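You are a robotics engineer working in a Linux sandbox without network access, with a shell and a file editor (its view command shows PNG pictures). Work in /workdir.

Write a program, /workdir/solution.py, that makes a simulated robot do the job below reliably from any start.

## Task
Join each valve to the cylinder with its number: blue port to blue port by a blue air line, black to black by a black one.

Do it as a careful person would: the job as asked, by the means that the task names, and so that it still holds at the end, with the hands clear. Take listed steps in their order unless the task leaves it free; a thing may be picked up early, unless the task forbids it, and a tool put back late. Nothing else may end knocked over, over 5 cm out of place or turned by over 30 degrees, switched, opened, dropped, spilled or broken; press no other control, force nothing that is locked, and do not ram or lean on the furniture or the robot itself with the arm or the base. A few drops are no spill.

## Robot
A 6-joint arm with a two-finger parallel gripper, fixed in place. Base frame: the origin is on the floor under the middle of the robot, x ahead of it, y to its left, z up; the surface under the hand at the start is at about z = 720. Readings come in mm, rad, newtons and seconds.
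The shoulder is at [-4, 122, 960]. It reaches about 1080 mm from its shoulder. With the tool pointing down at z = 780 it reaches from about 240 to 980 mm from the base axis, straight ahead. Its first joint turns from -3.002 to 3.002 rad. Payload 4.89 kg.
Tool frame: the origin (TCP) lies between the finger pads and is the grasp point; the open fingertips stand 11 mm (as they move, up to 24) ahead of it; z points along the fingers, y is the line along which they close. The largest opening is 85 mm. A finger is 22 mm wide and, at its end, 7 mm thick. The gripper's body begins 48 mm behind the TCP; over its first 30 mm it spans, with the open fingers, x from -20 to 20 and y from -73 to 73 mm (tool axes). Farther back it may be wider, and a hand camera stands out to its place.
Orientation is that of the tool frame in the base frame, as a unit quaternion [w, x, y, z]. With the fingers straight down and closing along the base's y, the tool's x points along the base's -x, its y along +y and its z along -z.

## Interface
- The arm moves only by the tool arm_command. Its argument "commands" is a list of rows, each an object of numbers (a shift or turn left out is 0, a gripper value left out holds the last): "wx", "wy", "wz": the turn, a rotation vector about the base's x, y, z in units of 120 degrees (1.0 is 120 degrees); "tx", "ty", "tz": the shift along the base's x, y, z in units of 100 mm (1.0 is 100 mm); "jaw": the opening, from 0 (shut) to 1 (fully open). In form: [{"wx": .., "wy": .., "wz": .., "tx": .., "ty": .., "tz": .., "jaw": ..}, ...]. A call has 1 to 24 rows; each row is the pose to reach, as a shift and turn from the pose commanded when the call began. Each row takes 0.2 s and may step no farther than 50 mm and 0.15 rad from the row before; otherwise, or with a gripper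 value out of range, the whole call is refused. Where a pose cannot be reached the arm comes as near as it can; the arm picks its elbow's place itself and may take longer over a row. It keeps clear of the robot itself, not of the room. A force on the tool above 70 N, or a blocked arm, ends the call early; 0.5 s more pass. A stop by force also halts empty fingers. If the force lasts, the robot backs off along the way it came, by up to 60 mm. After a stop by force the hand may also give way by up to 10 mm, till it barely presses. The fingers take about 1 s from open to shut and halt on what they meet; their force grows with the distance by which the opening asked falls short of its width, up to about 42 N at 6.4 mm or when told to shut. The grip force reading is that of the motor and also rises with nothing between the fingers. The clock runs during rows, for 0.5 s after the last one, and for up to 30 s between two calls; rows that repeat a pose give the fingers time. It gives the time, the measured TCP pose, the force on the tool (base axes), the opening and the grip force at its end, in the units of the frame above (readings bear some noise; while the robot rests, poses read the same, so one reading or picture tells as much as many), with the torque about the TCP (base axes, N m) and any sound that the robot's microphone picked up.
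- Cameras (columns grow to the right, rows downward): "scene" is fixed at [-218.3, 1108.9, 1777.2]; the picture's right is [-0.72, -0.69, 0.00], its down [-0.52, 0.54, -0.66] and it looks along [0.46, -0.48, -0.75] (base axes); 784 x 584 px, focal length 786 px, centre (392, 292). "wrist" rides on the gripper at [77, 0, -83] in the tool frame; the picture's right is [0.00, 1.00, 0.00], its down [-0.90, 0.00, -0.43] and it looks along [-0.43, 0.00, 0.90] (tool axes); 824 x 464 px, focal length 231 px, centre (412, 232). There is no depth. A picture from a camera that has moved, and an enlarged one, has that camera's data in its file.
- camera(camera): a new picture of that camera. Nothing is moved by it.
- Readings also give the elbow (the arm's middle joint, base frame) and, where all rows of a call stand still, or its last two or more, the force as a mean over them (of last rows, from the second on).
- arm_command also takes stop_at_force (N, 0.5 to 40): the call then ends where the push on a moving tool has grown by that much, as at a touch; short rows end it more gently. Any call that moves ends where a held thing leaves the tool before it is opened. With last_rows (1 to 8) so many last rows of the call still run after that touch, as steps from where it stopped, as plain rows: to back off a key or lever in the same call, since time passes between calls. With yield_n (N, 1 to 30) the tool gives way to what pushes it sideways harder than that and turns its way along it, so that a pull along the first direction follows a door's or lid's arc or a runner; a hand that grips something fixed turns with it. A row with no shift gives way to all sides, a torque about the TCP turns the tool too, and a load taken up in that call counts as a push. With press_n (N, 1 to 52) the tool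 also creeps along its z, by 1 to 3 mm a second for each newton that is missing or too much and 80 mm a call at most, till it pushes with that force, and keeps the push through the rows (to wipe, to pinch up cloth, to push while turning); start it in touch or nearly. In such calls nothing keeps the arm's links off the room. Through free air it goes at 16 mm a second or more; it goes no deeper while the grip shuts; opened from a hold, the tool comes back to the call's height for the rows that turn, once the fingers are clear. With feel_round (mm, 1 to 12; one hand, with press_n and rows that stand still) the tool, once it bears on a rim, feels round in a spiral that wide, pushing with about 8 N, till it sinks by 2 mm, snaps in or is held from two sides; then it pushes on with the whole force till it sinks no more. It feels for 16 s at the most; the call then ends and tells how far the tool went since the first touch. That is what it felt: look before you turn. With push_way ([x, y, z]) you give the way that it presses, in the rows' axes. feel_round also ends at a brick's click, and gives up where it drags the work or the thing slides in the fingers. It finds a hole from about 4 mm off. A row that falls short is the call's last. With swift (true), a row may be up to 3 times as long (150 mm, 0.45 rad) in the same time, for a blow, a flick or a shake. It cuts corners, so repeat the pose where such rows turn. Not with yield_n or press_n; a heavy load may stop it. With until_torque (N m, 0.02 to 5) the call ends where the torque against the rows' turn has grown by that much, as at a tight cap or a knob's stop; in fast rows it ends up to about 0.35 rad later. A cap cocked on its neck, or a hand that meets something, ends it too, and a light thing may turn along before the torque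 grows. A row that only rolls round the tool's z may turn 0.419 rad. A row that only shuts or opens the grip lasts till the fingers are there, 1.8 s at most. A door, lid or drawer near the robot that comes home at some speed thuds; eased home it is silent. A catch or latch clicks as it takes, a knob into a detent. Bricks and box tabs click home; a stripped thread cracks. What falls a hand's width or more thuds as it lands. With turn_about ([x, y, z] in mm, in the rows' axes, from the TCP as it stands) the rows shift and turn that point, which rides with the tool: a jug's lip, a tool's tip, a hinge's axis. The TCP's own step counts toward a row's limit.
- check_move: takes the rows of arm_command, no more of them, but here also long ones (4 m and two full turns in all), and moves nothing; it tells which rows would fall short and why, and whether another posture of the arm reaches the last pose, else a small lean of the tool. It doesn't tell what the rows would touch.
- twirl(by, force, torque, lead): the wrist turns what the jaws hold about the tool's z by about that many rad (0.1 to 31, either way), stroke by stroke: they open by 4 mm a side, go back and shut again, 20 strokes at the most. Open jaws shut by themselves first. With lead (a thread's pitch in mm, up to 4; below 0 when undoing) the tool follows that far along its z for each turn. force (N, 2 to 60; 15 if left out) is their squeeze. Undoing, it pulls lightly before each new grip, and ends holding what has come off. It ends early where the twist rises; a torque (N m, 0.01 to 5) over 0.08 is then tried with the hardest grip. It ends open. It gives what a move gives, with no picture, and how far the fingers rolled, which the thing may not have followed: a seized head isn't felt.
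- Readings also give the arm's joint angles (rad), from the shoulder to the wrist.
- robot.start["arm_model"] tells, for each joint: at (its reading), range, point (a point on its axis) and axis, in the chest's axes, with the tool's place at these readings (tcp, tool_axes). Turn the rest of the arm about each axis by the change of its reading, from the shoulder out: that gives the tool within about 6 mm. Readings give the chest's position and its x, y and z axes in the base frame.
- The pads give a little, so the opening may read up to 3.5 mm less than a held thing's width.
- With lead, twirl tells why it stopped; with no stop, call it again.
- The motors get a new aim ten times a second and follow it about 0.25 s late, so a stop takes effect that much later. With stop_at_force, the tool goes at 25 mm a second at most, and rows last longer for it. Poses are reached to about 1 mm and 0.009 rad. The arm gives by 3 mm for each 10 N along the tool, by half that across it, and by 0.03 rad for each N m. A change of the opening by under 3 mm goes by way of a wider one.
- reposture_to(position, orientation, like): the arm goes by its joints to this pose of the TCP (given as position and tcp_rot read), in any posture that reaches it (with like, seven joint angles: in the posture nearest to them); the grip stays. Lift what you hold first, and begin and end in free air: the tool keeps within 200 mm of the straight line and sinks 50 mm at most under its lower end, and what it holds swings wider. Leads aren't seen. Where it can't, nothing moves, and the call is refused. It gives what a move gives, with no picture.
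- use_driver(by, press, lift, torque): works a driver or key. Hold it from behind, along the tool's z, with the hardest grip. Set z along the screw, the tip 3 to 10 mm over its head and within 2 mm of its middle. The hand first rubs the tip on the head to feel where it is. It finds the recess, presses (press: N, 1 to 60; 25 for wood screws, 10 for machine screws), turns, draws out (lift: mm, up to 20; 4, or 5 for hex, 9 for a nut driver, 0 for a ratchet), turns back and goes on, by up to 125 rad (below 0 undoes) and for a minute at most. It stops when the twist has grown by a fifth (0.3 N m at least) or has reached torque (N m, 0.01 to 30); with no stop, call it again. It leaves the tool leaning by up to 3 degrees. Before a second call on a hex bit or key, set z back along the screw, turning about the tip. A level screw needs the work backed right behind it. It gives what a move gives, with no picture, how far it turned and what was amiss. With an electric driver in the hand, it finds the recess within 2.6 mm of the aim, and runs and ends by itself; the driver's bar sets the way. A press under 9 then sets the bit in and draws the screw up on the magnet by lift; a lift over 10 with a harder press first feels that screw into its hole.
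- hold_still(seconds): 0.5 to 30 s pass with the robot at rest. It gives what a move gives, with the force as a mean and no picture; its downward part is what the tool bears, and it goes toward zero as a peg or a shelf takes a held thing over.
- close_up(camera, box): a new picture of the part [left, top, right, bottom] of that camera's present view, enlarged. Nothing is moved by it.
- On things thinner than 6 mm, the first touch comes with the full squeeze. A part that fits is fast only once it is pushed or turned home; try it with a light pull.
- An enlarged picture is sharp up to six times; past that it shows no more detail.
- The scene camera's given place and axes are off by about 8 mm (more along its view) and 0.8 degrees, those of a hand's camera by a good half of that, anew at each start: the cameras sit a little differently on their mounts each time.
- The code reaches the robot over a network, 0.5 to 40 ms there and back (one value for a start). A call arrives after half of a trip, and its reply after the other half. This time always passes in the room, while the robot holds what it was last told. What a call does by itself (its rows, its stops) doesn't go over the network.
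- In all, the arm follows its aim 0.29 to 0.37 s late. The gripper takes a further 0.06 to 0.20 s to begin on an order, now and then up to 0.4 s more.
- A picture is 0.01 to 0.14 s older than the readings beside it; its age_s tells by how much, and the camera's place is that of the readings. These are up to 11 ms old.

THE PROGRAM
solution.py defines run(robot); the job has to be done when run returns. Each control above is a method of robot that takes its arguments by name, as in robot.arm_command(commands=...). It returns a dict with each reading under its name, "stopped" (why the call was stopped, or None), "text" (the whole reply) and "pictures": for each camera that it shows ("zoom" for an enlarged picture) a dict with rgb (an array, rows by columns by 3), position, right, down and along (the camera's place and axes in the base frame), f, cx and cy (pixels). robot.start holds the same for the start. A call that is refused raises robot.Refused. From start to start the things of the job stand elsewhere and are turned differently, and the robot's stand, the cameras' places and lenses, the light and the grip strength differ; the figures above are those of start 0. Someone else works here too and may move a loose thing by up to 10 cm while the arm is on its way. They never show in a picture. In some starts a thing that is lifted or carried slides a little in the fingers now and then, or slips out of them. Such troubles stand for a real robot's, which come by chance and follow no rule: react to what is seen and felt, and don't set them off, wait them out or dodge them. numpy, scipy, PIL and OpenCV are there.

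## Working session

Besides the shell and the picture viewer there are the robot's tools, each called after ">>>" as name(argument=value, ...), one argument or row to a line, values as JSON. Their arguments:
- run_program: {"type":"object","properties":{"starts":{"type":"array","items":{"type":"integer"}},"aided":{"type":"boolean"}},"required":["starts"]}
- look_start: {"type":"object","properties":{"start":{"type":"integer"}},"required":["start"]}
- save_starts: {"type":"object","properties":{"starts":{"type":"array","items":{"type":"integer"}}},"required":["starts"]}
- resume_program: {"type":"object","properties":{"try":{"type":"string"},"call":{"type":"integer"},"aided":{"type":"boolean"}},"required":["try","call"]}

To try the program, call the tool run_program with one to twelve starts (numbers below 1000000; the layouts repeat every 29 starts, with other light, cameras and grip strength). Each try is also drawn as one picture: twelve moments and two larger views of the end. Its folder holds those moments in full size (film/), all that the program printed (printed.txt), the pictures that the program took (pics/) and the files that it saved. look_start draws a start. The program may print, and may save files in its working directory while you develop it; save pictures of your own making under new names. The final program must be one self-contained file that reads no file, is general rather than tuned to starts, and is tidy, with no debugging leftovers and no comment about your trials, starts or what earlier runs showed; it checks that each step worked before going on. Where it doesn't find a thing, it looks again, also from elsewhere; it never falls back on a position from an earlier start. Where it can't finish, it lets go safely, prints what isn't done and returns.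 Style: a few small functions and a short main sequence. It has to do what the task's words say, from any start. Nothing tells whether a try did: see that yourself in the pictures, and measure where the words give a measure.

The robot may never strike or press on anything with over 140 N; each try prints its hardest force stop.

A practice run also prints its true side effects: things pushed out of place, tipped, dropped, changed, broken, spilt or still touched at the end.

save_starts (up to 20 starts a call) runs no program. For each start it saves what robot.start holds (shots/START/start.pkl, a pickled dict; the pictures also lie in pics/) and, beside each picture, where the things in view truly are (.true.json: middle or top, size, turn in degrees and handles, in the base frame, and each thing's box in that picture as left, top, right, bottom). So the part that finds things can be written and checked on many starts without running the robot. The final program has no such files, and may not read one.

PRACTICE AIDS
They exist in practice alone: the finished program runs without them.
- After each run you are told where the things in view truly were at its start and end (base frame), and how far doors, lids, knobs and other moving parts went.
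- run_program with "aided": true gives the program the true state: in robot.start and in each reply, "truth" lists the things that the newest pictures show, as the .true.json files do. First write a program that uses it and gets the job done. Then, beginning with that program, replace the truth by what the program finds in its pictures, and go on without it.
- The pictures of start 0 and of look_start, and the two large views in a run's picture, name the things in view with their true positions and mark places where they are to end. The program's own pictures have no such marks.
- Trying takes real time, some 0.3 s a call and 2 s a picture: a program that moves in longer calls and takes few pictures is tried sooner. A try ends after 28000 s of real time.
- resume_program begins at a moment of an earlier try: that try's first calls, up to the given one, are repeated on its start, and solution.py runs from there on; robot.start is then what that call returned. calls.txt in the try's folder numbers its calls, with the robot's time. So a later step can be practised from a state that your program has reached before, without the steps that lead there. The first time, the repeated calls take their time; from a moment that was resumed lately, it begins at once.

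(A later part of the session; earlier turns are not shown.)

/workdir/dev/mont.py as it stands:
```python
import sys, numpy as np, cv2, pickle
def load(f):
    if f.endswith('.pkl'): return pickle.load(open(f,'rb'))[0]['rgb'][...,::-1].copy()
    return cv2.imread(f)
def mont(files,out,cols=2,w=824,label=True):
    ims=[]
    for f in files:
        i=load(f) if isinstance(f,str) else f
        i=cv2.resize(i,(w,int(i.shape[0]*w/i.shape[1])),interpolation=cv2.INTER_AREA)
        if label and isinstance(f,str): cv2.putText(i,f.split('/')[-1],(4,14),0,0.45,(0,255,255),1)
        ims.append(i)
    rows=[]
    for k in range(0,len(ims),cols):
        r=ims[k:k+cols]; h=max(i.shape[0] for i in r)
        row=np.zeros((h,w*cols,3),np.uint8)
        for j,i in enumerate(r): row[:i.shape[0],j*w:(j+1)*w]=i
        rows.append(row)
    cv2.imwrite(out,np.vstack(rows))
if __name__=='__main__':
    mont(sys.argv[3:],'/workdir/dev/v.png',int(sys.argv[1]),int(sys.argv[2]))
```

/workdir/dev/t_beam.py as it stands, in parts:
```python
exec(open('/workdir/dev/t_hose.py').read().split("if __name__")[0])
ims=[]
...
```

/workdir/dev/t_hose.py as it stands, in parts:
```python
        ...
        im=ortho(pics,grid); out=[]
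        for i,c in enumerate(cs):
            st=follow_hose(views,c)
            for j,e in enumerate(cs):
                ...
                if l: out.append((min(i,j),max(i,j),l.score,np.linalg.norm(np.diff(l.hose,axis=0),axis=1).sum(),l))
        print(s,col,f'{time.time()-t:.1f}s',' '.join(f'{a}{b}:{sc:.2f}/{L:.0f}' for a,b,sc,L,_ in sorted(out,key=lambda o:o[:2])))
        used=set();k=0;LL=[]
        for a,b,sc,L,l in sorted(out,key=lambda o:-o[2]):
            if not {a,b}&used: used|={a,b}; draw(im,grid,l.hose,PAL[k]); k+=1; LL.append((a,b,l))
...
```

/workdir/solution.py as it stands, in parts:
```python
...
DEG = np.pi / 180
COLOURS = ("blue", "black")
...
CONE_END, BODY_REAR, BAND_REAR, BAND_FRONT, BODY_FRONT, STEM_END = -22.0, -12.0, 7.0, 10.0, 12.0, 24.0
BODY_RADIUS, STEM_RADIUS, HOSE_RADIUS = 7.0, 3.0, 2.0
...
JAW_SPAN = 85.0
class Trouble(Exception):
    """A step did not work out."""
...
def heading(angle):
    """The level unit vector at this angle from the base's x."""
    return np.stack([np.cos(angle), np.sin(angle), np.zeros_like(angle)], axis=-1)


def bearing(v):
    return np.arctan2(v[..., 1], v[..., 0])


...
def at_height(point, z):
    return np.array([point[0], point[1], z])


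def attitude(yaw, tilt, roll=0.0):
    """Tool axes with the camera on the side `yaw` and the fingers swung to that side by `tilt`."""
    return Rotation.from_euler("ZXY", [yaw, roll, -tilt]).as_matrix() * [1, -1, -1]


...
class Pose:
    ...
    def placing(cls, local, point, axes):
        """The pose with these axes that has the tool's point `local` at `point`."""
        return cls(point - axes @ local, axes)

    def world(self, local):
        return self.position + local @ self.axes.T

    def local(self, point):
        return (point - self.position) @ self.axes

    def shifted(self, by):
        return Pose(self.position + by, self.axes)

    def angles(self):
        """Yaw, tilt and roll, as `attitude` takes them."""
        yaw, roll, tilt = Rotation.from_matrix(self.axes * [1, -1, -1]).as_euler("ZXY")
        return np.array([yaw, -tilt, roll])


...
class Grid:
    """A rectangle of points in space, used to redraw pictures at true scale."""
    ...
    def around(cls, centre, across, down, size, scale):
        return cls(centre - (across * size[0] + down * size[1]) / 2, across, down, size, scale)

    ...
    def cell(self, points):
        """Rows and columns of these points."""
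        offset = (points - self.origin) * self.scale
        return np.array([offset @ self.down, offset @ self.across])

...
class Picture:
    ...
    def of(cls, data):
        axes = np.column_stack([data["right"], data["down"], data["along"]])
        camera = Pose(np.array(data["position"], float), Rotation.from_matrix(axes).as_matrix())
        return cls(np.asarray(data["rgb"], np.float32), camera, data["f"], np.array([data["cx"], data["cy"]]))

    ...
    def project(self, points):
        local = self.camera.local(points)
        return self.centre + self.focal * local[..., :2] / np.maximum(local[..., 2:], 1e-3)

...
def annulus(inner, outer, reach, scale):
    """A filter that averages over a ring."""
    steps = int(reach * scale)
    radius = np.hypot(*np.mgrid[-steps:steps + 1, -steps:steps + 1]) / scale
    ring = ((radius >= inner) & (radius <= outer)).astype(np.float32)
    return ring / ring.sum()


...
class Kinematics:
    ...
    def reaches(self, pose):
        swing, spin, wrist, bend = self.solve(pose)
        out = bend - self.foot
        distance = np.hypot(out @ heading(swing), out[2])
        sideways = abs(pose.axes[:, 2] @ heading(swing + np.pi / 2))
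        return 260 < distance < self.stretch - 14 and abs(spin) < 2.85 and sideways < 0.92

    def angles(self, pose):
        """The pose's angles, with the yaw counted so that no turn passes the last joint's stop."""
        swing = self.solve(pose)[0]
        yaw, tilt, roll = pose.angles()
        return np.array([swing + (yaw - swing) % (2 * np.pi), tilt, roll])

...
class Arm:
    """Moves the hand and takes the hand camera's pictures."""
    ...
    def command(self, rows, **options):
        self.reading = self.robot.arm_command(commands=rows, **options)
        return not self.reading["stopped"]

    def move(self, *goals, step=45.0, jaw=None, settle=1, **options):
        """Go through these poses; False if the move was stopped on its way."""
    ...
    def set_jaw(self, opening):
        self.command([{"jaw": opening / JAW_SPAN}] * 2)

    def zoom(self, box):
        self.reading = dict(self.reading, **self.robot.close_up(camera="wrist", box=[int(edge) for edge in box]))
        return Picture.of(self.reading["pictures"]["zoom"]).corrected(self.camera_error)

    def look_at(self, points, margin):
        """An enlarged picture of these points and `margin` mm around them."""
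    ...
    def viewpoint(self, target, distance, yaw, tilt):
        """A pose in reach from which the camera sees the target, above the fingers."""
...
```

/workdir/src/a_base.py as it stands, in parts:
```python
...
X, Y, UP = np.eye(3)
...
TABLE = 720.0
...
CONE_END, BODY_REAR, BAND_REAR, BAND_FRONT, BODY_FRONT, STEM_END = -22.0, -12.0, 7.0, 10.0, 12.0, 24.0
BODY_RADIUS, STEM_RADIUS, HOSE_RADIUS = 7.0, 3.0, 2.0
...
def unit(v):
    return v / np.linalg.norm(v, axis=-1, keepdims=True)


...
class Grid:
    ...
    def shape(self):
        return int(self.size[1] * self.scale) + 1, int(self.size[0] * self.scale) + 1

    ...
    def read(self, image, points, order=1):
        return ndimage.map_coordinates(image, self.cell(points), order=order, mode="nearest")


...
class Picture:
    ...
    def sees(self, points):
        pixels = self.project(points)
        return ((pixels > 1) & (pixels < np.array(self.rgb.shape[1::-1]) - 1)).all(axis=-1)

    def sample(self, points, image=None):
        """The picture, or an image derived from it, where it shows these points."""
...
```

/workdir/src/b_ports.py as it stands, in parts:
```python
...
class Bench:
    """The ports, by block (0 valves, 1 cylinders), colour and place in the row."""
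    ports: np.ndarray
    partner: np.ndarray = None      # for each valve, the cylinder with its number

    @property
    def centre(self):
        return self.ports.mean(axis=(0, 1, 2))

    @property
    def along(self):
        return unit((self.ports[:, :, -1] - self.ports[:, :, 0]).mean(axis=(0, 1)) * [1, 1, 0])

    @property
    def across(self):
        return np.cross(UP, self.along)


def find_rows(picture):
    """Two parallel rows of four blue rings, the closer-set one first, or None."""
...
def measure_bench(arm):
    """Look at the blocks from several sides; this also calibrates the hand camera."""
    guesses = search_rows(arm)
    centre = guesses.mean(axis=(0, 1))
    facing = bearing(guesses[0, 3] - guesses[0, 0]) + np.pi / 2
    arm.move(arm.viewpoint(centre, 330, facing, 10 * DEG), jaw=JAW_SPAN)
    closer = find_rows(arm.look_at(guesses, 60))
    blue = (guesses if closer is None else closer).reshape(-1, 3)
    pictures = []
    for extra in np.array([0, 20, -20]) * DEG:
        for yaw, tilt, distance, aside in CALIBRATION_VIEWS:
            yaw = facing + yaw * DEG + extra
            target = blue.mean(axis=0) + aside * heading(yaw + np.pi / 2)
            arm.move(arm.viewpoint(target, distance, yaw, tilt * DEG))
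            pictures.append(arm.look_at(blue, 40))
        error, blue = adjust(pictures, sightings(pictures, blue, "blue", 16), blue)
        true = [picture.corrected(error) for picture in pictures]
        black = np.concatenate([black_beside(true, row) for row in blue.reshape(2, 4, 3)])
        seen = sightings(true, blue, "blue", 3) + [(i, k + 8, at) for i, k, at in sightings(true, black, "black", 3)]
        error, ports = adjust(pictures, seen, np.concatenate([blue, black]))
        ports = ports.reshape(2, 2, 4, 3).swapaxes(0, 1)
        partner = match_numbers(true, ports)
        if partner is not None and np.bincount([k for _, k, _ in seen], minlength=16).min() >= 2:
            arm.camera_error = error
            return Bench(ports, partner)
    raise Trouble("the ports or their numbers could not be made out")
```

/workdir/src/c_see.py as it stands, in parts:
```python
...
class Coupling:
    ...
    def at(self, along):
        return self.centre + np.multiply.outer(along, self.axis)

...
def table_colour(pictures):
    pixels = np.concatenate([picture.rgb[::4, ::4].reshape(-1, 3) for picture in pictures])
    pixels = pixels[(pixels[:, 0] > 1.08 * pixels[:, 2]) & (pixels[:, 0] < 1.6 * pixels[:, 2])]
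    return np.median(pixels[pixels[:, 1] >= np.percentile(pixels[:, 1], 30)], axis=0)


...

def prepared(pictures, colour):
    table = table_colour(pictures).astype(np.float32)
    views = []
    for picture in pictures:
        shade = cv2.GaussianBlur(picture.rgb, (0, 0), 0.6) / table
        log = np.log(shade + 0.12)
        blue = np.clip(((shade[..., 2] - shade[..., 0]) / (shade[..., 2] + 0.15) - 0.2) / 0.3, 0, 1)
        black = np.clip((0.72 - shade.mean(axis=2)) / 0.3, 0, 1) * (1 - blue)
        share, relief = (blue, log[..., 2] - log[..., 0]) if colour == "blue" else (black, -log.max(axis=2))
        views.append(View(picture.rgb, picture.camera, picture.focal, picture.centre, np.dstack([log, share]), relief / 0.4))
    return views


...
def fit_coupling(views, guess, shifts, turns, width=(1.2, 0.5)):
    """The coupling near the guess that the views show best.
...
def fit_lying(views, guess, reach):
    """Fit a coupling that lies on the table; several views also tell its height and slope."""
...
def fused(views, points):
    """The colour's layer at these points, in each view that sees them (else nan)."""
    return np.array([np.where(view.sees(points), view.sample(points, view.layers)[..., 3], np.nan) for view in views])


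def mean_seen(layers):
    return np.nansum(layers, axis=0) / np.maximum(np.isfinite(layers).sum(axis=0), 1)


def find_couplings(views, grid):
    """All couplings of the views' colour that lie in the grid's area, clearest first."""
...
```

View /workdir/dev/v.png

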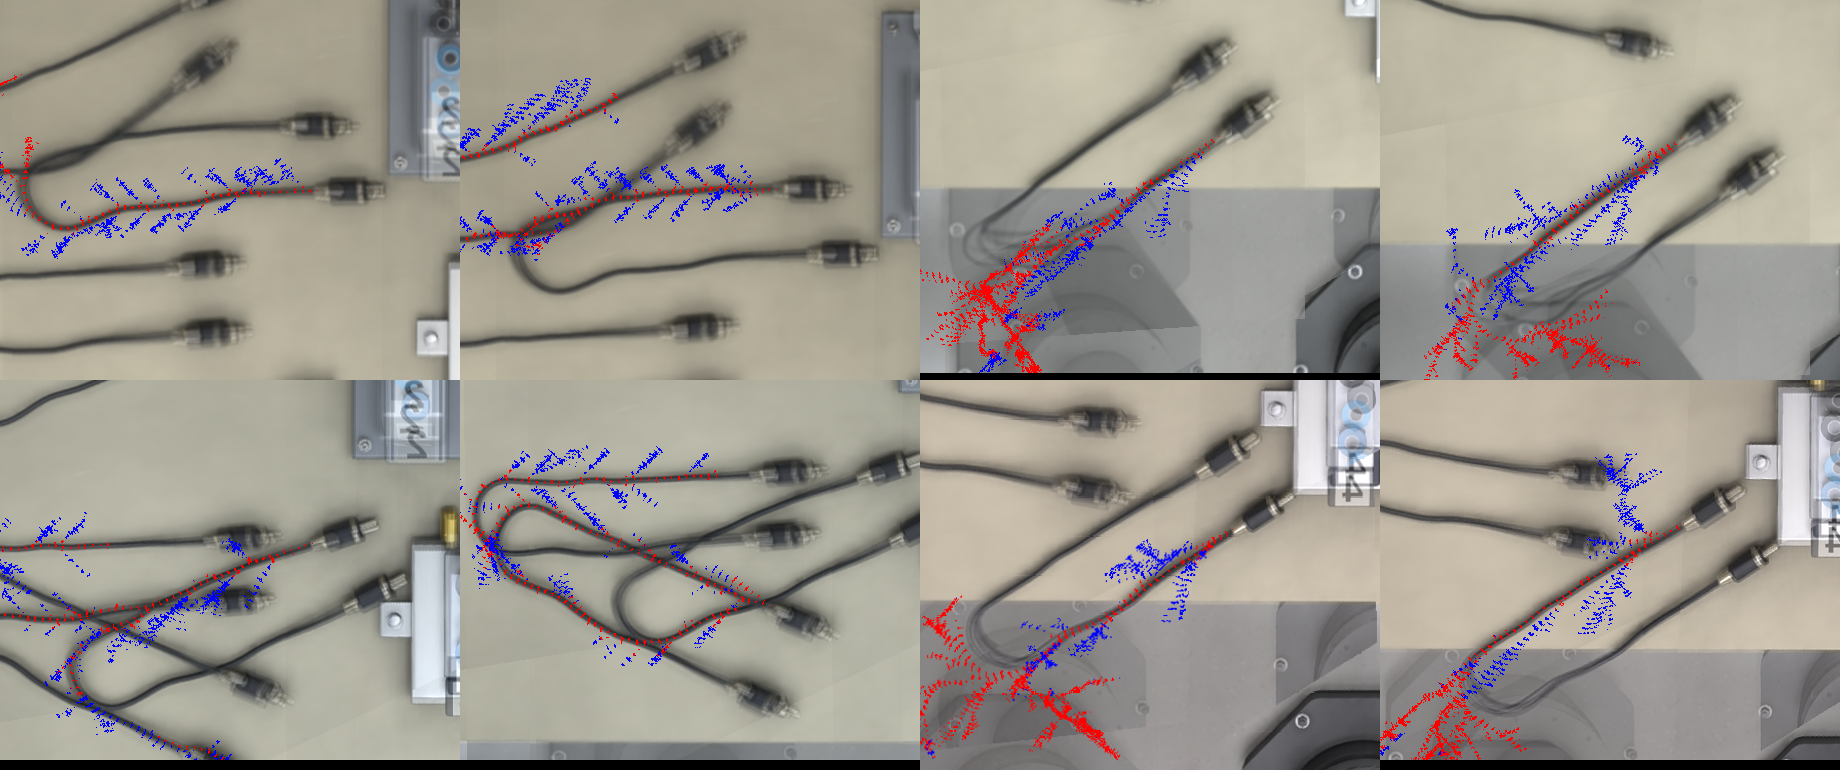

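```bash
cd /workdir && cat > src/d_hose.py <<'E'
# ---------------------------------------------------------------- hoses

HOSE_LENGTH, HOSE_STEP = 398.0, 5.0
HOSE_TURNS = np.array(list(itertools.product([0, 0.06, -0.06, 0.15, -0.15, 0.28, -0.28, 0.44, -0.44],
                                             [0, 0.09, -0.09, 0.24, -0.24])))


@dataclass
class Line:
    ends: tuple
    hose: np.ndarray        # points along its middle, from the first end to the second
    score: float


def hose_match(views, points, ways):
    """How well the views show a hose through these points in these directions, up to 1."""
    total, count = np.zeros(len(points)), np.zeros(len(points))
    for view in views:
        seen = view.sees(points)
        if seen.any():
            side = unit(np.cross(ways[seen], view.camera.position - points[seen]))
            share, relief = view.sample(points[seen] + np.multiply.outer([-3.6, -0.9, 0.9, 3.6], side), view.relief).T
            edges = np.tanh(relief[:, 1:3].min(axis=1, keepdims=True) - relief[:, [0, 3]])
            total[seen] += (0.6 * edges.max(axis=1) + 0.4 * edges.min(axis=1)) * share[:, 1:3].mean(axis=1)
            count += seen
    return total / (count + 0.3)


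def best_per_cell(keys, most):
    """Indices of the first `most` rows of each kind."""
    codes = np.floor(keys).astype(np.int64) @ 1021 ** np.arange(keys.shape[1])
    order = np.argsort(codes, kind="stable")
    rank = np.arange(len(order)) - np.searchsorted(codes[order], codes[order])
    return np.sort(order[rank < most])


def follow_hose(views, start):
    """A beam search along the hose to past its middle. For each step: points, directions, scores, forerunners."""
    points, ways, scores, recent = start.at([CONE_END]), -start.axis[None], np.zeros(1), np.ones(1)
    steps = [(points, ways, scores, [0])]
    for length in np.arange(0, 0.68 * HOSE_LENGTH, HOSE_STEP):
        side = unit(np.cross(ways, UP + 0.01 * X))
        turned = unit(ways[:, None] + HOSE_TURNS @ np.stack([side, np.cross(side, ways)], axis=1)).reshape(-1, 3)
        before = np.repeat(np.arange(len(points)), len(HOSE_TURNS))
        reached = points[before] + HOSE_STEP * turned
        match = hose_match(views, reached - turned, turned)
        stiffness = 1.2 if length == 0 or abs(length - HOSE_LENGTH / 2) < 40 else 5.0
        bending = np.tile(stiffness * (HOSE_TURNS ** 2).sum(axis=1), len(points))
        total = scores[before] + match - bending - 0.004 * np.clip(np.abs(reached[:, 2] - TABLE - HOSE_RADIUS), 0, 12)
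        lately = 0.7 * recent[before] + 0.3 * match
        keep = np.argsort(-total)
        keep = keep[lately[keep] > 0.12]
        keep = keep[best_per_cell(np.column_stack([reached[keep] / 1.5, turned[keep] / 0.2]), 1)]
        keep = keep[best_per_cell(np.column_stack([reached[keep] / 8, turned[keep] / 0.5]), 3)]
        keep = keep[np.argsort(-lately[keep] - 0.04 * total[keep])[:BW]]
        if not len(keep):
            break
        points, ways, scores, recent = reached[keep], turned[keep], total[keep], lately[keep]
        steps.append((points, ways, scores, before[keep]))
    return steps


def course(steps, count, index):
    """The points that led to this one, back to the coupling."""
    for points, _, _, before in steps[count::-1]:
        yield points[index]
        index = before[index]


def line_between(ends, searches):
    """The best hose of the right length in which the searches from two couplings meet, or None."""
    tips = []
    for steps in searches:
        rows = [np.column_stack([*step[:3], np.full(len(step[0]), count), np.arange(len(step[0]))])
                for count, step in enumerate(steps) if count * HOSE_STEP > 0.28 * HOSE_LENGTH]
        tips.append(np.concatenate([np.zeros((0, 9)), *rows]))
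    close = cKDTree(tips[0][:, :3]).sparse_distance_matrix(cKDTree(tips[1][:, :3]), 3.0, output_type="ndarray")
    one, other = tips[0][close["i"]], tips[1][close["j"]]
    gap, way = other[:, :3] - one[:, :3], one[:, 3:6]
    ahead, counts = (gap * way).sum(axis=1), one[:, 7] + other[:, 7]
    excess = counts * HOSE_STEP + ahead - HOSE_LENGTH
    kink = ((way + other[:, 3:6]) ** 2).sum(axis=1)
    worth = (one[:, 6] + other[:, 6] - 5 * kink - (close["v"] ** 2 - ahead ** 2) / 3 - (excess / 6) ** 2) / counts
    if not (worth > 0.2).any():
        return None
    halves = [list(course(steps, *tip[worth.argmax(), 7:].astype(int))) for steps, tip in zip(searches, (one, other))]
    return Line(ends, np.array(halves[0][::-1] + halves[1][1:]), worth.max())
BW=200
E
python3 - <<'E'
s=open('/workdir/src/c_see.py').read()
s=s.replace("np.dstack([log, share]), relief / 0.4))","np.dstack([log, share]), np.dstack([np.minimum(1.5 * share, 1), relief / 0.3])))")
open('/workdir/src/c_see.py','w').write(s)
s=open('/workdir/dev/t_hose.py').read()
old=s[s.index("        for i,c in enumerate(cs):\n            st="):s.index("        print(s,col,f'{time")]
s=s.replace(old,'''        S=[follow_hose(views,c) for c in cs]
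        for i,j in itertools.combinations(range(len(cs)),2):
            l=line_between((cs[i],cs[j]),(S[i],S[j]))
            if l: out.append((i,j,l.score,np.linalg.norm(np.diff(l.hose,axis=0),axis=1).sum(),l))
''').replace("key=lambda o:o[:2]","key=lambda o:-o[2]")
open('/workdir/dev/t_hose.py','w').write(s)
E
python3 dev/t_hose.py
```

```text
0 blue 7.3s 45:0.86/396 13:0.83/396 67:0.82/397 02:0.82/394 17:0.59/401 36:0.58/408 05:0.53/405
     cross 1 3 vs 6 7 [(9, -2.0), (3, -4.0)]
0 black 6.9s 02:0.69/402 56:0.69/401 14:0.67/399 37:0.61/400 04:0.39/400 24:0.38/401
     cross 0 2 vs 1 4 [(2, -0.3), (6, -2.4)]
9 blue 7.1s 15:0.82/396 34:0.78/396 67:0.77/396 02:0.74/395 04:0.51/406 27:0.50/399 26:0.49/407
     cross 3 4 vs 0 2 [(4, -2.6), (4, -2.5)]
     cross 6 7 vs 0 2 [(1, -4.6), (2, -5.9)]
9 black 7.1s 67:0.69/403 13:0.68/399 25:0.66/400 04:0.54/399 15:0.44/403 12:0.41/396 23:0.38/395
     cross 1 3 vs 2 5 [(2, -4.6), (8, -1.6), (2, -3.2)]
10 blue 7.3s 45:0.89/394 26:0.87/395 37:0.87/395 01:0.86/396 12:0.60/398 02:0.59/396
     cross 2 6 vs 0 1 [(1, -1.6)]
10 black 7.5s 46:0.75/400 01:0.68/401 57:0.66/400 23:0.63/400 25:0.57/390 37:0.57/403 27:0.57/405 35:0.55/394 12:0.34/394 15:0.33/400 17:0.32/392 13:0.31/408
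     cross 5 7 vs 2 3 [(1, -7.2), (2, -1.4), (1, -2.1), (1, -3.0)]
17 blue 6.8s 13:0.87/396 02:0.86/396 67:0.84/396 03:0.81/401 12:0.79/401 45:0.79/395
17 black 7.4s 37:0.77/400 56:0.67/399 04:0.67/399 12:0.65/401 25:0.62/414 16:0.56/406 15:0.53/411 05:0.51/398 26:0.50/381 24:0.45/396 01:0.43/399 02:0.42/421 14:0.42/400 06:0.41/398 46:0.36/407
     cross 5 6 vs 0 4 [(3, 4.6)]
     cross 5 6 vs 1 2 [(2, -3.6), (1, 5.0)]
     cross 0 4 vs 1 2 [(1, 4.2), (2, -5.4)]
21 blue 7.2s 13:0.70/397 67:0.69/396 45:0.69/394 02:0.67/401 26:0.45/408
     cross 6 7 vs 0 2 [(2, -1.2)]
21 black 7.1s 12:0.66/400 03:0.57/401 45:0.56/401 67:0.55/398 47:0.52/402 56:0.50/408
25 blue 7.2s 12:0.82/396 67:0.79/395 34:0.74/396 05:0.69/395 46:0.49/406
     cross 6 7 vs 3 4 [(6, 0.3)]
25 black 7.0s 35:0.70/401 01:0.64/401 24:0.58/401 67:0.57/402
7 blue 7.1s 12:0.87/395 03:0.86/395 67:0.84/396 45:0.83/395
7 black 6.6s 01:0.74/401 67:0.73/401 23:0.71/400 45:0.60/401 17:0.46/399 26:0.39/374
14 blue 6.7s 23:0.89/395 01:0.87/395 57:0.87/395 46:0.86/396
14 black 7.2s 45:0.82/400 02:0.76/400 67:0.74/401 13:0.67/402 23:0.42/401 03:0.41/403
     cross 0 2 vs 1 3 [(2, -2.5), (2, -1.5)]
```

```bash
cd /workdir && sed -i 's/\[:BW\]/[:160]/; /^BW=200/d' src/d_hose.py && cat >> src/d_hose.py <<'E'


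def pairings(indices, options):
    """All ways to pair off these indices by the options, leaving any of them out."""
    if not indices:
        yield []
        return
    first, rest = indices[0], indices[1:]
    yield from pairings(rest, options)
    for other in rest:
        if (first, other) in options:
            for pairs in pairings([index for index in rest if index != other], options):
                yield [(first, other), *pairs]


def crossings(line, other):
    """How far the line lies above the other one, at each place where they cross."""
    distance, nearest = cKDTree(other.hose[:, :2]).query(line.hose[:, :2])
    places, count = ndimage.label(distance < 3.5)
    return [np.mean((line.hose[:, 2] - other.hose[nearest, 2])[places == place + 1]) for place in range(count)]


def find_lines(views, couplings):
    """The lines that join these couplings, each with its lead over the best pairing without it."""
    searches = [follow_hose(views, coupling) for coupling in couplings]
    options = {(i, k): line_between((couplings[i], couplings[k]), (searches[i], searches[k]))
               for i, k in itertools.combinations(range(len(couplings)), 2)}
    options = {pair: line for pair, line in options.items() if line is not None and line.score > 0.3}
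    shared = {(one, other): np.mean(cKDTree(options[one].hose).query(options[other].hose)[0] < 3)
              for one, other in itertools.combinations(options, 2)}
    ranked = sorted(((sum(options[pair].score - 0.2 for pair in pairs) - 0.6 * sum(shared[two] for two in itertools.combinations(pairs, 2)), pairs)
                     for pairs in pairings(list(range(len(couplings))), options)), reverse=True)
    worth, best = ranked[0]
    return [replace(options[pair], lead=worth - next(less for less, pairs in ranked if pair not in pairs)) for pair in best]
E
sed -i 's/^    score: float$/    score: float\n    lead: float = 0.0/' src/d_hose.py
cat > src/e_pile.py <<'E'
# ---------------------------------------------------------------- the pile of lines

TALL = 58.0     # the height taken for anything on the table that isn't a line

# Where the camera aims (towards the robot, away from the blocks) and the hand's tilt in degrees.
PILE_VIEWS = [(150, 190, -8), (0, 210, -16), (-150, 190, -8), (-150, 380, 16), (0, 350, 22), (150, 380, 16)]
CLEAR_VIEW = [206, 24, 618, 256]    # the part of the hand camera's picture above the fingers


@dataclass
class Pile:
    """The loose couplings of one colour and what lies around them."""
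    couplings: list
    lines: list
    grid: Grid
    fixed: np.ndarray       # the height over the table of all that must not be touched
    hoses: np.ndarray       # where hoses lie on the table
    bare: np.ndarray        # where the table is free


def map_table(views, grid):
    """Maps of tall things, of hoses and of the bare table. The grid's rows run towards the robot."""
    points = grid.points()
    bare = np.zeros(grid.shape, bool)
    for view in views:
        red, green, blue, _ = np.moveaxis(cv2.GaussianBlur(view.sample(points, view.layers), (0, 0), 1.2), 2, 0)
        bare |= view.sees(points) & (np.abs(blue - red) < 0.07) & (np.abs(green - red) < 0.05) & (np.abs(green) < 0.45)
    disc = lambda radius: (annulus(0, radius, radius, grid.scale) > 0).astype(np.uint8)
    bare = cv2.morphologyEx(bare.astype(np.uint8), cv2.MORPH_OPEN, disc(3))
    tall = cv2.morphologyEx(1 - bare, cv2.MORPH_OPEN, disc(16))
    tall[np.nonzero(bare.mean(axis=1) > 0.3)[0].max() - 3:] = 0
    return tall * TALL, mean_seen(fused(views, points + UP * HOSE_RADIUS)) > 0.6, bare > 0


def survey(arm, bench, colour, anchor=None):
    """Look over the lines of one colour; `anchor` is the plugged end of a line whose other end is loose."""
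    outward = bench.pile_side[colour] * bench.along
    pictures = []
    for across, out, tilt in PILE_VIEWS:
        target = at_height(bench.centre + across * bench.across + out * outward, TABLE)
        arm.move(arm.viewpoint(target, 390, bearing(-outward), tilt * DEG), jaw=JAW_SPAN)
        pictures.append(arm.zoom(CLEAR_VIEW))
    if anchor is not None:
        for across, tilt in [(110, 22), (-40, -5), (-170, 22)]:
            target = anchor.centre + 70 * outward + 30 * UP
            target = target + bench.across * 0.3 * across
            arm.move(arm.viewpoint(target, 400, bearing(-outward * 100 - across * bench.across), tilt * DEG))
            pictures.append(arm.zoom(CLEAR_VIEW))
    views = prepared(pictures, COLOURS[colour])
    grid = Grid.around(at_height(bench.centre + 300 * outward, TABLE), bench.along, bench.across, (620, 700), 1.0)
    fixed, hoses, bare = map_table(views, grid)
    couplings = find_couplings(views, grid)
    couplings = [coupling for coupling in couplings if coupling.clarity > 0.27][:10]
    return Pile(couplings, find_lines(views, couplings + ([anchor] if anchor else [])), grid, fixed, hoses, bare)
E
cat > src/f_plan.py <<'E'
# ---------------------------------------------------------------- where the hand fits

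PAD_CORNER = np.array([-11.0, 0.0, 23.4])
PICK_OPENING, RELEASE_OPENING = 24.0, 26.0
SEAT = 11.0     # a seated coupling's middle over its port


def hand_points(opening):
    """Points all over the hand, in the tool's axes; the gap between the pads counts as part of it."""
    half = opening / 2
    boxes = [(-11, 11, half + 7, -14, 23.4, 2), (-9, 9, half + 13.5, -16, 16, 3), (-13, 13, half + 28, -40, -18, 5),
             (-20, 20, 55, -60, -40, 7), (-20, 20, 68, -85, -60, 7), (-37, 37, 42, -240, -88, 10),
             (-53, -31, 17, -121, -85, 6), (37, 97, 14, -117, -85, 6)]
    span = lambda low, high, step: np.linspace(low, high, int((high - low) / step) + 2)
    points = []
    for low, high, width, back, front, step in boxes:
        block = np.stack(np.meshgrid(span(low, high, step), span(-width, width, step), span(back, front, step)), axis=-1)
        skin = np.ones(block.shape[:3], bool)
        skin[1:-1, 1:-1, 1:-1] = False
        points.append(block[skin])
    return np.concatenate(points)


HAND = hand_points(PICK_OPENING)


def in_fingers(slant):
    """Where a coupling is to sit in the tool's axes, if the fingers meet its axis at this angle."""
    forward, up = np.array([np.sin(slant), 0, np.cos(slant)]), np.array([np.cos(slant), 0, -np.sin(slant)])
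    return Coupling(PAD_CORNER + 5.2 * up + (2.5 + 2.6 * (np.tan(slant) - 1 / np.tan(slant))) * forward, forward)


def holding(held, coupling, rough):
    """The pose that brings a held coupling to the place of another, turned least from the axes `rough`."""
    now = rough @ held.axis
    hinge = np.cross(now, coupling.axis)
    turn = Rotation.from_rotvec(hinge / np.sinc(np.arccos(np.clip(now @ coupling.axis, -1, 1)) / np.pi))
    return Pose.placing(held.centre, coupling.centre, turn.as_matrix() @ rough)


def pick_pose(coupling, slant):
    return holding(in_fingers(slant), coupling, attitude(bearing(coupling.axis), np.pi / 2 - slant))


def distance_to(coupling, points, rear, front):
    """How far these points are from a stretch of the coupling's axis."""
    along = np.clip((points - coupling.centre) @ coupling.axis, rear, front)
    return np.linalg.norm(points - coupling.at(along), axis=-1)


def clutter(pile, pose, own):
    """A cost for what the hand meets when it comes down to this pose to take `own`."""
    points = pose.world(HAND)
    points = points[points[:, 2] < TABLE + TALL + 6]
    height = points[:, 2] - TABLE
    if height.min() < 0.5 or (pile.grid.read(pile.fixed, points, 0) > height - 5)[height > -np.inf].any(where=pile.grid.read(pile.fixed, points, 0) > 0):
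        return np.inf
    low = points[height < 2 * BODY_RADIUS + 4]
    cost = 0.0
    for other in pile.couplings:
        if other is not own:
            level = np.column_stack([low[:, :2], np.maximum(low[:, 2], other.centre[2])])
            room = min((distance_to(other, level, -8, 8) - BODY_RADIUS).min(initial=9), (distance_to(other, level, CONE_END, STEM_END - 2) - 4).min(initial=9))
            cost += max(0.0, 1.5 - room) ** 2 / 2
    lowest = points[(height < 2 * HOSE_RADIUS + 1) & (distance_to(own, points, -60, STEM_END) > BODY_RADIUS + 3)]
    return cost + 0.6 * pile.grid.read(pile.hoses, lowest, 0).sum()


def seated(port):
    return Coupling(port + SEAT * UP, -UP)


def arch(one, other):
    """Roughly where the hose runs between two plugged ports."""
    angle = np.linspace(0, np.pi, 30)[:, None]
    rise = np.sqrt(HOSE_LENGTH ** 2 - np.sum((one - other) ** 2)) * 0.44
    return one + (other - one) * (1 - np.cos(angle)) / 2 + UP * (SEAT - CONE_END + rise * np.sin(angle))


def plug_pose(arm, bench, held, key, yaw, trailing):
    """The best pose that seats the held coupling in a port, and its cost.

    `yaw` is the hand's yaw at which the hose isn't twisted, `trailing` a point that the hose runs to.
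    """
    port = bench.ports[key]
    plugged = [bench.ports[other] for other in bench.plugged if other != key]
    hoses = [arch(bench.ports[other], bench.ports[bench.mate(other)]) for other in bench.plugged
             if other[0] == 0 and bench.mate(other) in bench.plugged]
    best = np.inf, None
    for lean in np.arange(0, 360, 10) * DEG:
        pose = holding(held, seated(port), attitude(lean, -np.arctan2(held.axis[0], held.axis[2])))
        points = pose.world(HAND[HAND[:, 2] < -15])
        if not all(arm.kinematics.reaches(pose.shifted(UP * lift)) for lift in (-6, 60)) or (points[:, 2] < bench.roof(points) + 6).any():
            continue
        if any(distance_to(seated(other), pose.world(HAND), CONE_END, 0).min() < BODY_RADIUS + 4 for other in plugged):
            continue
        cost = abs(arm.kinematics.angles(pose)[0] - yaw) + 3 * max(0.0, heading(lean) @ unit((trailing - port) * [1, 1, 0]) + 0.2)
        if hoses:
            hose = np.concatenate(hoses)
            distance, nearest = cKDTree(points[:, :2]).query(hose[:, :2], k=12)
            under = np.where(distance < 8, points[nearest, 2], np.inf).min(axis=1)
            cost += np.clip((hose[:, 2] - under) / 30, 0, 1) @ np.exp((port[2] + 40 - hose[:, 2]) / 60)
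        if cost < best[0]:
            best = cost, pose
    return best
E
cat > src/g_act.py <<'E'
# ---------------------------------------------------------------- handling

OVER_ALL = TABLE + 290      # the hand passes over the plugged hoses at this height
CARRY = TABLE + 180         # a coupling is carried at this height
SLANTS = np.array([32, 40, 48, 56]) * DEG


def look_closely(arm, guess, colour):
    return prepared([arm.look_at(guess.at(np.array([CONE_END, STEM_END])), 14)], COLOURS[colour], arm.table)


def rise(arm, height):
    """Lift the empty hand clear."""
    pose = arm.pose
    if pose.position[2] < height:
        arm.move(Pose(at_height(pose.position, height), pose.axes), settle=0)


def take(arm, coupling, colour, slant):
    """Pick up a coupling that lies on the table."""
    pose = pick_pose(coupling, slant)
    arm.move(pose.shifted(UP * 200), pose.shifted(UP * 45), jaw=PICK_OPENING + 10)
    found = fit_lying(look_closely(arm, coupling, colour), coupling, 3.0)
    log('hover', found.clarity, np.linalg.norm(found.centre - coupling.centre))
    if found.clarity < 0.3:
        raise Trouble("the coupling is no longer where it lay")
    pose = pick_pose(found, slant)
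    arm.move(pose.shifted(UP * 22), jaw=PICK_OPENING, settle=3)
    free = arm.move(pose, step=4, stop_at_force=6.0)
    arm.set_jaw(0)
    log('grip', free, arm.opening, arm.force, arm.pose.position - pose.position)
    if not holds_coupling(arm):
        arm.set_jaw(PICK_OPENING)
        raise Trouble("the fingers missed the coupling")
    held = Coupling(arm.pose.local(found.centre) * [1, 0, 1], unit((found.axis @ arm.pose.axes) * [1, 0, 1]))
    arm.move(arm.pose.shifted(UP * 40), step=15, settle=0)
    return held


def holds_coupling(arm):
    return 11.5 < arm.opening < 15.0


def check_hold(arm, held, colour):
    """Where the coupling sits in the fingers now."""
    if not holds_coupling(arm):
        raise Trouble("the coupling slipped out of the fingers")
    pose = arm.pose
    guess = Coupling(pose.world(held.centre), pose.axes @ held.axis)
    square = np.cross(guess.axis, pose.axes[:, 1])
    found = fit_coupling(look_closely(arm, guess, colour), guess, [3 * guess.axis, 2 * square, 0.5 * pose.axes[:, 1]],
                         [0.12 * square, 0.02 * pose.axes[:, 1]], (1.0, 0.3))
    new = Coupling(pose.local(found.centre), found.axis @ pose.axes, found.clarity)
    log('hold', found.clarity, new.centre - held.centre, np.arctan2(new.axis[0], new.axis[2]) / DEG, new.axis[1] / DEG)
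    return new


def plug(arm, bench, held, key, trailing):
    """Carry the held coupling to its port and push it home."""
    port, yaw = bench.ports[key], arm.kinematics.angles(arm.pose)[0]
    cost, pose = plug_pose(arm, bench, held, key, yaw, trailing)
    if pose is None:
        raise Trouble("the hand does not fit at the port")
    log('plug', key, cost, (pose.angles()[0] - bearing(bench.across)) / DEG)
    here = arm.pose.world(held.centre)
    turning = at_height(here + unit((port - here) * [1, 1, 0]) * 30, CARRY - 30)
    arm.move(Pose.placing(held.centre, turning, pose.axes), step=25, settle=0)
    ok = arm.move(Pose.placing(held.centre, at_height(port, CARRY), pose.axes), pose.shifted(UP * 40), step=5, stop_at_force=5.0)
    log('carried', ok, arm.force)
    for _ in range(3):
        held = check_hold(arm, held, key[1])
        pose = holding(held, seated(port), pose.axes)
        arm.move(pose.shifted(UP * 17), step=8, settle=2)
        arm.command([{}] * 4, press_n=20, feel_round=3, push_way=[0, 0, -1])
        gap = arm.pose.world(held.centre) - seated(port).centre
        log('pressed', gap, arm.reading.get('heard'), arm.reading['stopped'], arm.force)
        if "snap" in arm.reading["text"] and gap[2] < 2:
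            break
        arm.move(pose.shifted(UP * 40), step=8)
    else:
        raise Trouble("the coupling does not go into its port")
    bench.plugged.add(key)
    arm.set_jaw(RELEASE_OPENING)
    back = arm.pose.shifted(-70 * arm.pose.axes[:, 2])
    ok = arm.move(back, Pose(at_height(back.position, OVER_ALL), back.axes), step=5, stop_at_force=3.0)
    log('retreat', ok, arm.force, arm.pose.position[2])
    rise(arm, OVER_ALL)
E
cat > src/h_main.py <<'E'
# ---------------------------------------------------------------- the job

def best_grip(arm, bench, pile, coupling, key, trailing):
    """The cost of taking this coupling to a port, and the slant to take it at."""
    best = np.inf, None
    for slant in SLANTS:
        pose = pick_pose(coupling, slant)
        if all(arm.kinematics.reaches(pose.shifted(UP * lift)) for lift in (0, 50)):
            cost = clutter(pile, pose, coupling) + 3 * (slant - SLANTS[0])
            if cost < best[0]:
                cost += 0.3 * plug_pose(arm, bench, in_fingers(slant), key, arm.kinematics.angles(pose)[0], trailing)[0]
                best = min(best, (cost, slant), key=lambda option: option[0])
    return best


def first_end(arm, bench, key):
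    pile = survey(arm, bench, key[1])
    options = []
    for line in pile.lines:
        under = sum(height < 1.5 for other in pile.lines if other is not line for height in crossings(line, other))
        for end, other in (line.ends, line.ends[::-1]):
            cost, slant = best_grip(arm, bench, pile, end, key, other.centre)
            options.append((cost + 5 * under + (end.centre - other.centre) @ bench.across / 60 + np.linalg.norm(other.centre - bench.ports[key]) / 100, slant, end, other))
    log('first', [round(float(o[0]), 1) for o in options])
    cost, slant, end, other = min(options, key=lambda option: option[0], default=(np.inf,) * 4)
    if cost == np.inf:
        raise Trouble("no coupling can be taken")
    plug(arm, bench, take(arm, end, key[1], slant), key, other.centre)


def second_end(arm, bench, key):
    anchor = seated(bench.ports[bench.mate(key)])
    pile = survey(arm, bench, key[1], anchor)
    line = next((line for line in pile.lines if line.ends[1] is anchor), None)
    if line is None:
        raise Trouble("the line's loose end was not found")
    cost, slant = best_grip(arm, bench, pile, line.ends[0], key, anchor.centre)
    log('second', cost, slant)
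    if cost == np.inf:
        raise Trouble("the line's loose end cannot be taken")
    plug(arm, bench, take(arm, line.ends[0], key[1], slant), key, anchor.centre)


def run(robot):
    arm = Arm(robot)
    bench = measure_bench(arm)
    bench.pile_side = (1, -1)
    for colour, place in ORDER:
        cylinder = (1, colour, place)
        for key, step in ((cylinder, first_end), (bench.mate(cylinder), second_end)):
            for _ in range(2):
                try:
                    step(arm, bench, key)
                    break
                except Trouble as trouble:
                    log('TROUBLE', trouble)
                    rise(arm, OVER_ALL)
            else:
                return
ORDER = [(1, 0), (1, 1), (1, 2), (1, 3), (0, 3), (0, 2), (0, 1), (0, 0)]
E
python3 - <<'E'
s=open('/workdir/src/b_ports.py').read()
s=s.replace('''with its number

    @property
    def centre''','''with its number
    pile_side: tuple = None         # for each colour, on which side of the blocks its lines lie
    plugged: set = field(default_factory=set)   # (block, colour, place) of the ports that have a coupling

    def mate(self, key):
        """The port that is to be joined to this one."""
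        block, colour, place = key
        return 1 - block, colour, int(np.argsort(self.partner)[place] if block else self.partner[place])

    def roof(self, points):
        """The height up to which things may stand under these points."""
        beyond = (self.ports[0, 0].mean(axis=0) - points) @ self.across
        return np.select([beyond < -55, beyond < 90], [TABLE + 15, self.ports[0, ..., 2].max()], self.ports[..., 2].max())

    @property
    def centre''')
s=s.replace("            arm.camera_error = error\n","            arm.camera_error, arm.table = error, table_colour(pictures)\n")
open('/workdir/src/b_ports.py','w').write(s)
s=open('/workdir/src/c_see.py').read()
s=s.replace('''def prepared(pictures, colour):
    table = table_colour(pictures).astype(np.float32)''','''def prepared(pictures, colour, table=None):
    table = (table_colour(pictures) if table is None else table).astype(np.float32)''')
open('/workdir/src/c_see.py','w').write(s)
E
cat > dev/hooks.py <<'E'


# ---- development hooks
import pickle, time
np.set_printoptions(precision=1,suppress=True,linewidth=200)
_L=open('log.txt','a'); _S={'n':0}
def log(*a):
    t=_S['arm'].reading.get('time_s',0) if 'arm' in _S else 0
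    print(f'{t:.0f}',*[f'{x:.2f}' if isinstance(x,float) else x for x in a],file=_L,flush=True)
    if a[0]=='TROUBLE': print(f'{t:.0f}',a[1])
_init=Arm.__init__
def _i(self,robot): _init(self,robot); _S['arm']=self
Arm.__init__=_i
_mb=measure_bench
def measure_bench(arm):
    b=_mb(arm); pickle.dump((b.ports,b.partner,arm.camera_error,arm.table),open('bench.pkl','wb')); return b
_prep=prepared
def prepared(pictures,colour,*a):
    _S['pics']=pictures; return _prep(pictures,colour,*a)
_sv=survey
def survey(arm,bench,colour,anchor=None):
    t=time.process_time(); p=_sv(arm,bench,colour,anchor); n=_S['n']; _S['n']+=1; pics=_S['pics']
    pickle.dump(([(cv2.imencode('.png',q.rgb.astype(np.uint8))[1],q.camera.position,q.camera.axes,q.focal,q.centre) for q in pics],colour,None if anchor is None else anchor.centre,set(bench.plugged)),open(f'sv{n:02d}.pkl','wb'))
    cs=p.couplings+([anchor] if anchor else []); ix=lambda c:[i for i,x in enumerate(cs) if x is c][0]
    log(f'survey {n} {time.process_time()-t:.0f}s',COLOURS[colour],' '.join(f'{c.clarity:.2f}' for c in p.couplings),'|',' '.join(f'{ix(l.ends[0])}-{ix(l.ends[1])}:{l.score:.2f}/{l.lead:.2f}' for l in p.lines))
    g=p.grid; P=g.points()+UP*3
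    im=mean_seen(np.array([np.where(q.sees(P)[...,None],q.sample(P),np.nan) for q in pics[:6]]))
    im=np.ascontiguousarray(np.clip(im*1.2,0,255).astype(np.uint8)[...,::-1]); im[p.fixed>0]=im[p.fixed>0]*[.8,.8,1]
    for k,l in enumerate(p.lines): cv2.polylines(im,[np.round(g.cell(l.hose)[::-1].T*16).astype(np.int32)],False,[(0,0,255),(0,200,0),(255,0,255),(0,255,255),(255,255,255)][k],1,cv2.LINE_AA,4)
    for i,c in enumerate(cs): cv2.putText(im,str(i),tuple(int(x) for x in g.cell(c.at(32.))[::-1]),0,.5,(0,0,255),1)
    cv2.imwrite(f'sv{n:02d}.jpg',im); return p
_cmd=Arm.command
def _c(self,rows,**o):
    r=_cmd(self,rows,**o)
    if not r and 'feel_round' not in o: log('stopped',str(self.reading['stopped'])[:90],self.force,self.pose.position)
    return r
Arm.command=_c
_pl=plug
def plug(arm,bench,*a):
    try: return _pl(arm,bench,*a)
    finally:
        c=Picture.of(arm.robot.start['pictures']['scene']).project(bench.centre+UP*40)
        z=arm.robot.close_up(camera='scene',box=[int(max(0,c[0]-170)),int(max(0,c[1]-127)),int(min(784,c[0]+170)),int(min(584,c[1]+127))])
        cv2.imwrite(f'sc{_S["n"]:02d}.jpg',z['pictures']['zoom']['rgb'][...,::-1])
E
cat > build.sh <<'E'
#!/bin/sh
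cd /workdir; python3 - "$@" <<'P'
import glob,sys
parts=[open(f).read().strip('\n') for f in sorted(glob.glob('src/*.py'))]
open('solution.py','w').write('\n\n\n'.join(parts)+'\n'+''.join(open(f).read() for f in sys.argv[1:]))
P
python3 -m py_compile solution.py && wc -l solution.py
E
chmod +x build.sh; ./build.sh dev/hooks.py
```

```text
1118 solution.py
```

>>> run_program(
  starts=[0],
)

```text
start 0: the program ran to its end; ended at 311 s after 152 calls; force stops 0; side effects: none; picture: runs/012_start0/film.png
truly, at the start (base frame, mm): air line middle [224.0, 856.0, 723.0]; hose coupling middle [287.0, 753.0, 727.0], turned 44.0 degrees; hose coupling middle [320.0, 783.0, 727.0], turned -143.0 degrees; air line middle [150.0, 779.0, 725.0]; hose coupling middle [218.0, 681.0, 727.0], turned 41.0 degrees; hose coupling middle [244.0, 705.0, 727.0], turned 25.0 degrees; air line middle [219.0, 729.0, 723.0]; hose coupling middle [309.0, 650.0, 727.0], turned 60.0 degrees; hose coupling middle [333.0, 687.0, 727.0], turned -122.0 degrees; air line middle [319.0, 821.0, 723.0]; hose coupling middle [371.0, 710.0, 727.0], turned 57.0 degrees; hose coupling middle [396.0, 747.0, 727.0], turned -124.0 degrees; air line middle [553.0, 205.0, 723.0]; hose coupling middle [482.0, 303.0, 727.0], turned 25.0 degrees; hose coupling middle [523.0, 322.0, 727.0], turned 25.0 degrees; air line middle [696.0, 358.0, 724.0]
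truly, at the end (base frame, mm): air line middle [224.0, 856.0, 723.0]; hose coupling middle [287.0, 753.0, 727.0], turned 44.0 degrees; hose coupling middle [320.0, 783.0, 727.0], turned -143.0 degrees; air line middle [150.0, 779.0, 725.0]; hose coupling middle [218.0, 681.0, 727.0], turned 41.0 degrees; hose coupling middle [244.0, 705.0, 727.0], turned 25.0 degrees; air line middle [219.0, 729.0, 723.0]; hose coupling middle [309.0, 650.0, 727.0], turned 60.0 degrees; hose coupling middle [333.0, 687.0, 727.0], turned -122.0 degrees; air line middle [319.0, 821.0, 723.0]; hose coupling middle [371.0, 710.0, 727.0], turned 57.0 degrees; hose coupling middle [396.0, 747.0, 727.0], turned -124.0 degrees; air line middle [587.0, 486.0, 777.0]; hose coupling middle [480.0, 358.0, 727.0], turned 139.0 degrees; hose coupling middle [569.0, 607.0, 780.0], turned -59.0 degrees; air line middle [696.0, 358.0, 724.0]
277 the line's loose end cannot be taken
311 the line's loose end was not found
```

```bash
cd /workdir; cat runs/012_start0/log.txt
```

```text
42 survey 0 10s black 0.42 0.42 0.41 0.41 0.41 0.41 0.41 0.40 0.27 | 0-5:0.72/0.47 1-4:0.71/0.45 2-7:0.70/0.50 3-6:0.74/0.54
42 first [12.4, 11.9, 12.7, 14.2, 4.3, 2.6, 1.8, 3.0]
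55 hover 0.71422565 0.81
60 grip True 13.70 [0.1 0.1 0.1] [-0.4 -1.  -0.1]
62 plug (1, 1, 0) 0.00 264.99
78 carried True [ 0.4 -0.5 -0.3]
78 hold 0.5423073 [-0.3 -0.9  1.1] 34.96 -0.37
90 pressed [-0.6 -0.9  0.5] snap stopped in row 4: it sank and bears again, or is held from two sides; the commanded pose is now the measured one [-0.2 -1.1  7.4]
102 retreat True [-0.6  1.   0.2] 1009.20
122 survey 1 14s black 0.42 0.40 0.40 0.40 0.39 0.39 0.38 0.30 0.29 0.28 | 0-1:0.73/0.53 2-4:0.70/0.40 3-6:0.70/0.41 5-10:0.64/0.44
122 second 0.44 0.70
141 hover 0.6825773 0.51
147 grip True 13.70 [-0.1 -0.   0.6] [-1.   0.4  0.2]
148 plug (0, 1, 2) 0.03 14.99
166 carried True [-1.6 -0.1  0.2]
166 hold 0.5107169 [ 0.3 -0.6  0.1] 42.59 1.08
173 pressed [0.5 0.4 1. ] snap stopped in row 4: it sank and bears again, or is held from two sides; the commanded pose is now the measured one [0.3 0.8 6.3]
186 retreat True [ 0.  -0.3 -0.5] 1009.60
201 survey 2 8s black 0.42 0.42 0.42 0.42 0.40 0.39 | 0-5:0.72/0.52 1-3:0.71/0.48 2-4:0.73/0.50
201 first [inf, 2.5, 13.4, 15.0, 11.0, 12.5]
212 hover 0.6949521 0.58
218 grip True 13.60 [0.  0.1 0.1] [ 0.6  1.1 -0.2]
219 plug (1, 1, 1) 0.05 254.99
238 carried True [ 0.9  0.4 -0.3]
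238 hold 0.5160063 [-0.3 -0.8  1.8] 37.65 0.81
244 pressed [-0.1 -0.5  0.5] snap stopped in row 4: it sank and bears again, or is held from two sides; the commanded pose is now the measured one [-0.9 -0.   6.7]
256 retreat True [ 0.2 -0.2  0.1] 960.30
277 survey 3 12s black 0.45 0.41 0.40 0.37 0.36 0.30 | 0-6:0.54/0.34 1-2:0.71/0.47 3-4:0.72/0.48
277 second inf None
277 TROUBLE the line's loose end cannot be taken
311 survey 4 12s black 0.45 0.40 0.39 0.36 0.36 0.28 0.27 | 1-2:0.68/0.45 3-4:0.70/0.28
311 TROUBLE the line's loose end was not found
```

```bash
cd /workdir; r=runs/012_start0; ls $r; python3 dev/mont.py 3 620 $r/sc01.jpg $r/sc02.jpg $r/sc03.jpg $r/sv01.jpg $r/sv03.jpg $r/sv04.jpg
```

```text
bench.pkl
calls.txt
film
film.png
log.txt
pics
printed.txt
sc01.jpg
sc02.jpg
sc03.jpg
solution.py
sv00.jpg
sv00.pkl
sv01.jpg
sv01.pkl
sv02.jpg
sv02.pkl
sv03.jpg
sv03.pkl
sv04.jpg
sv04.pkl
```

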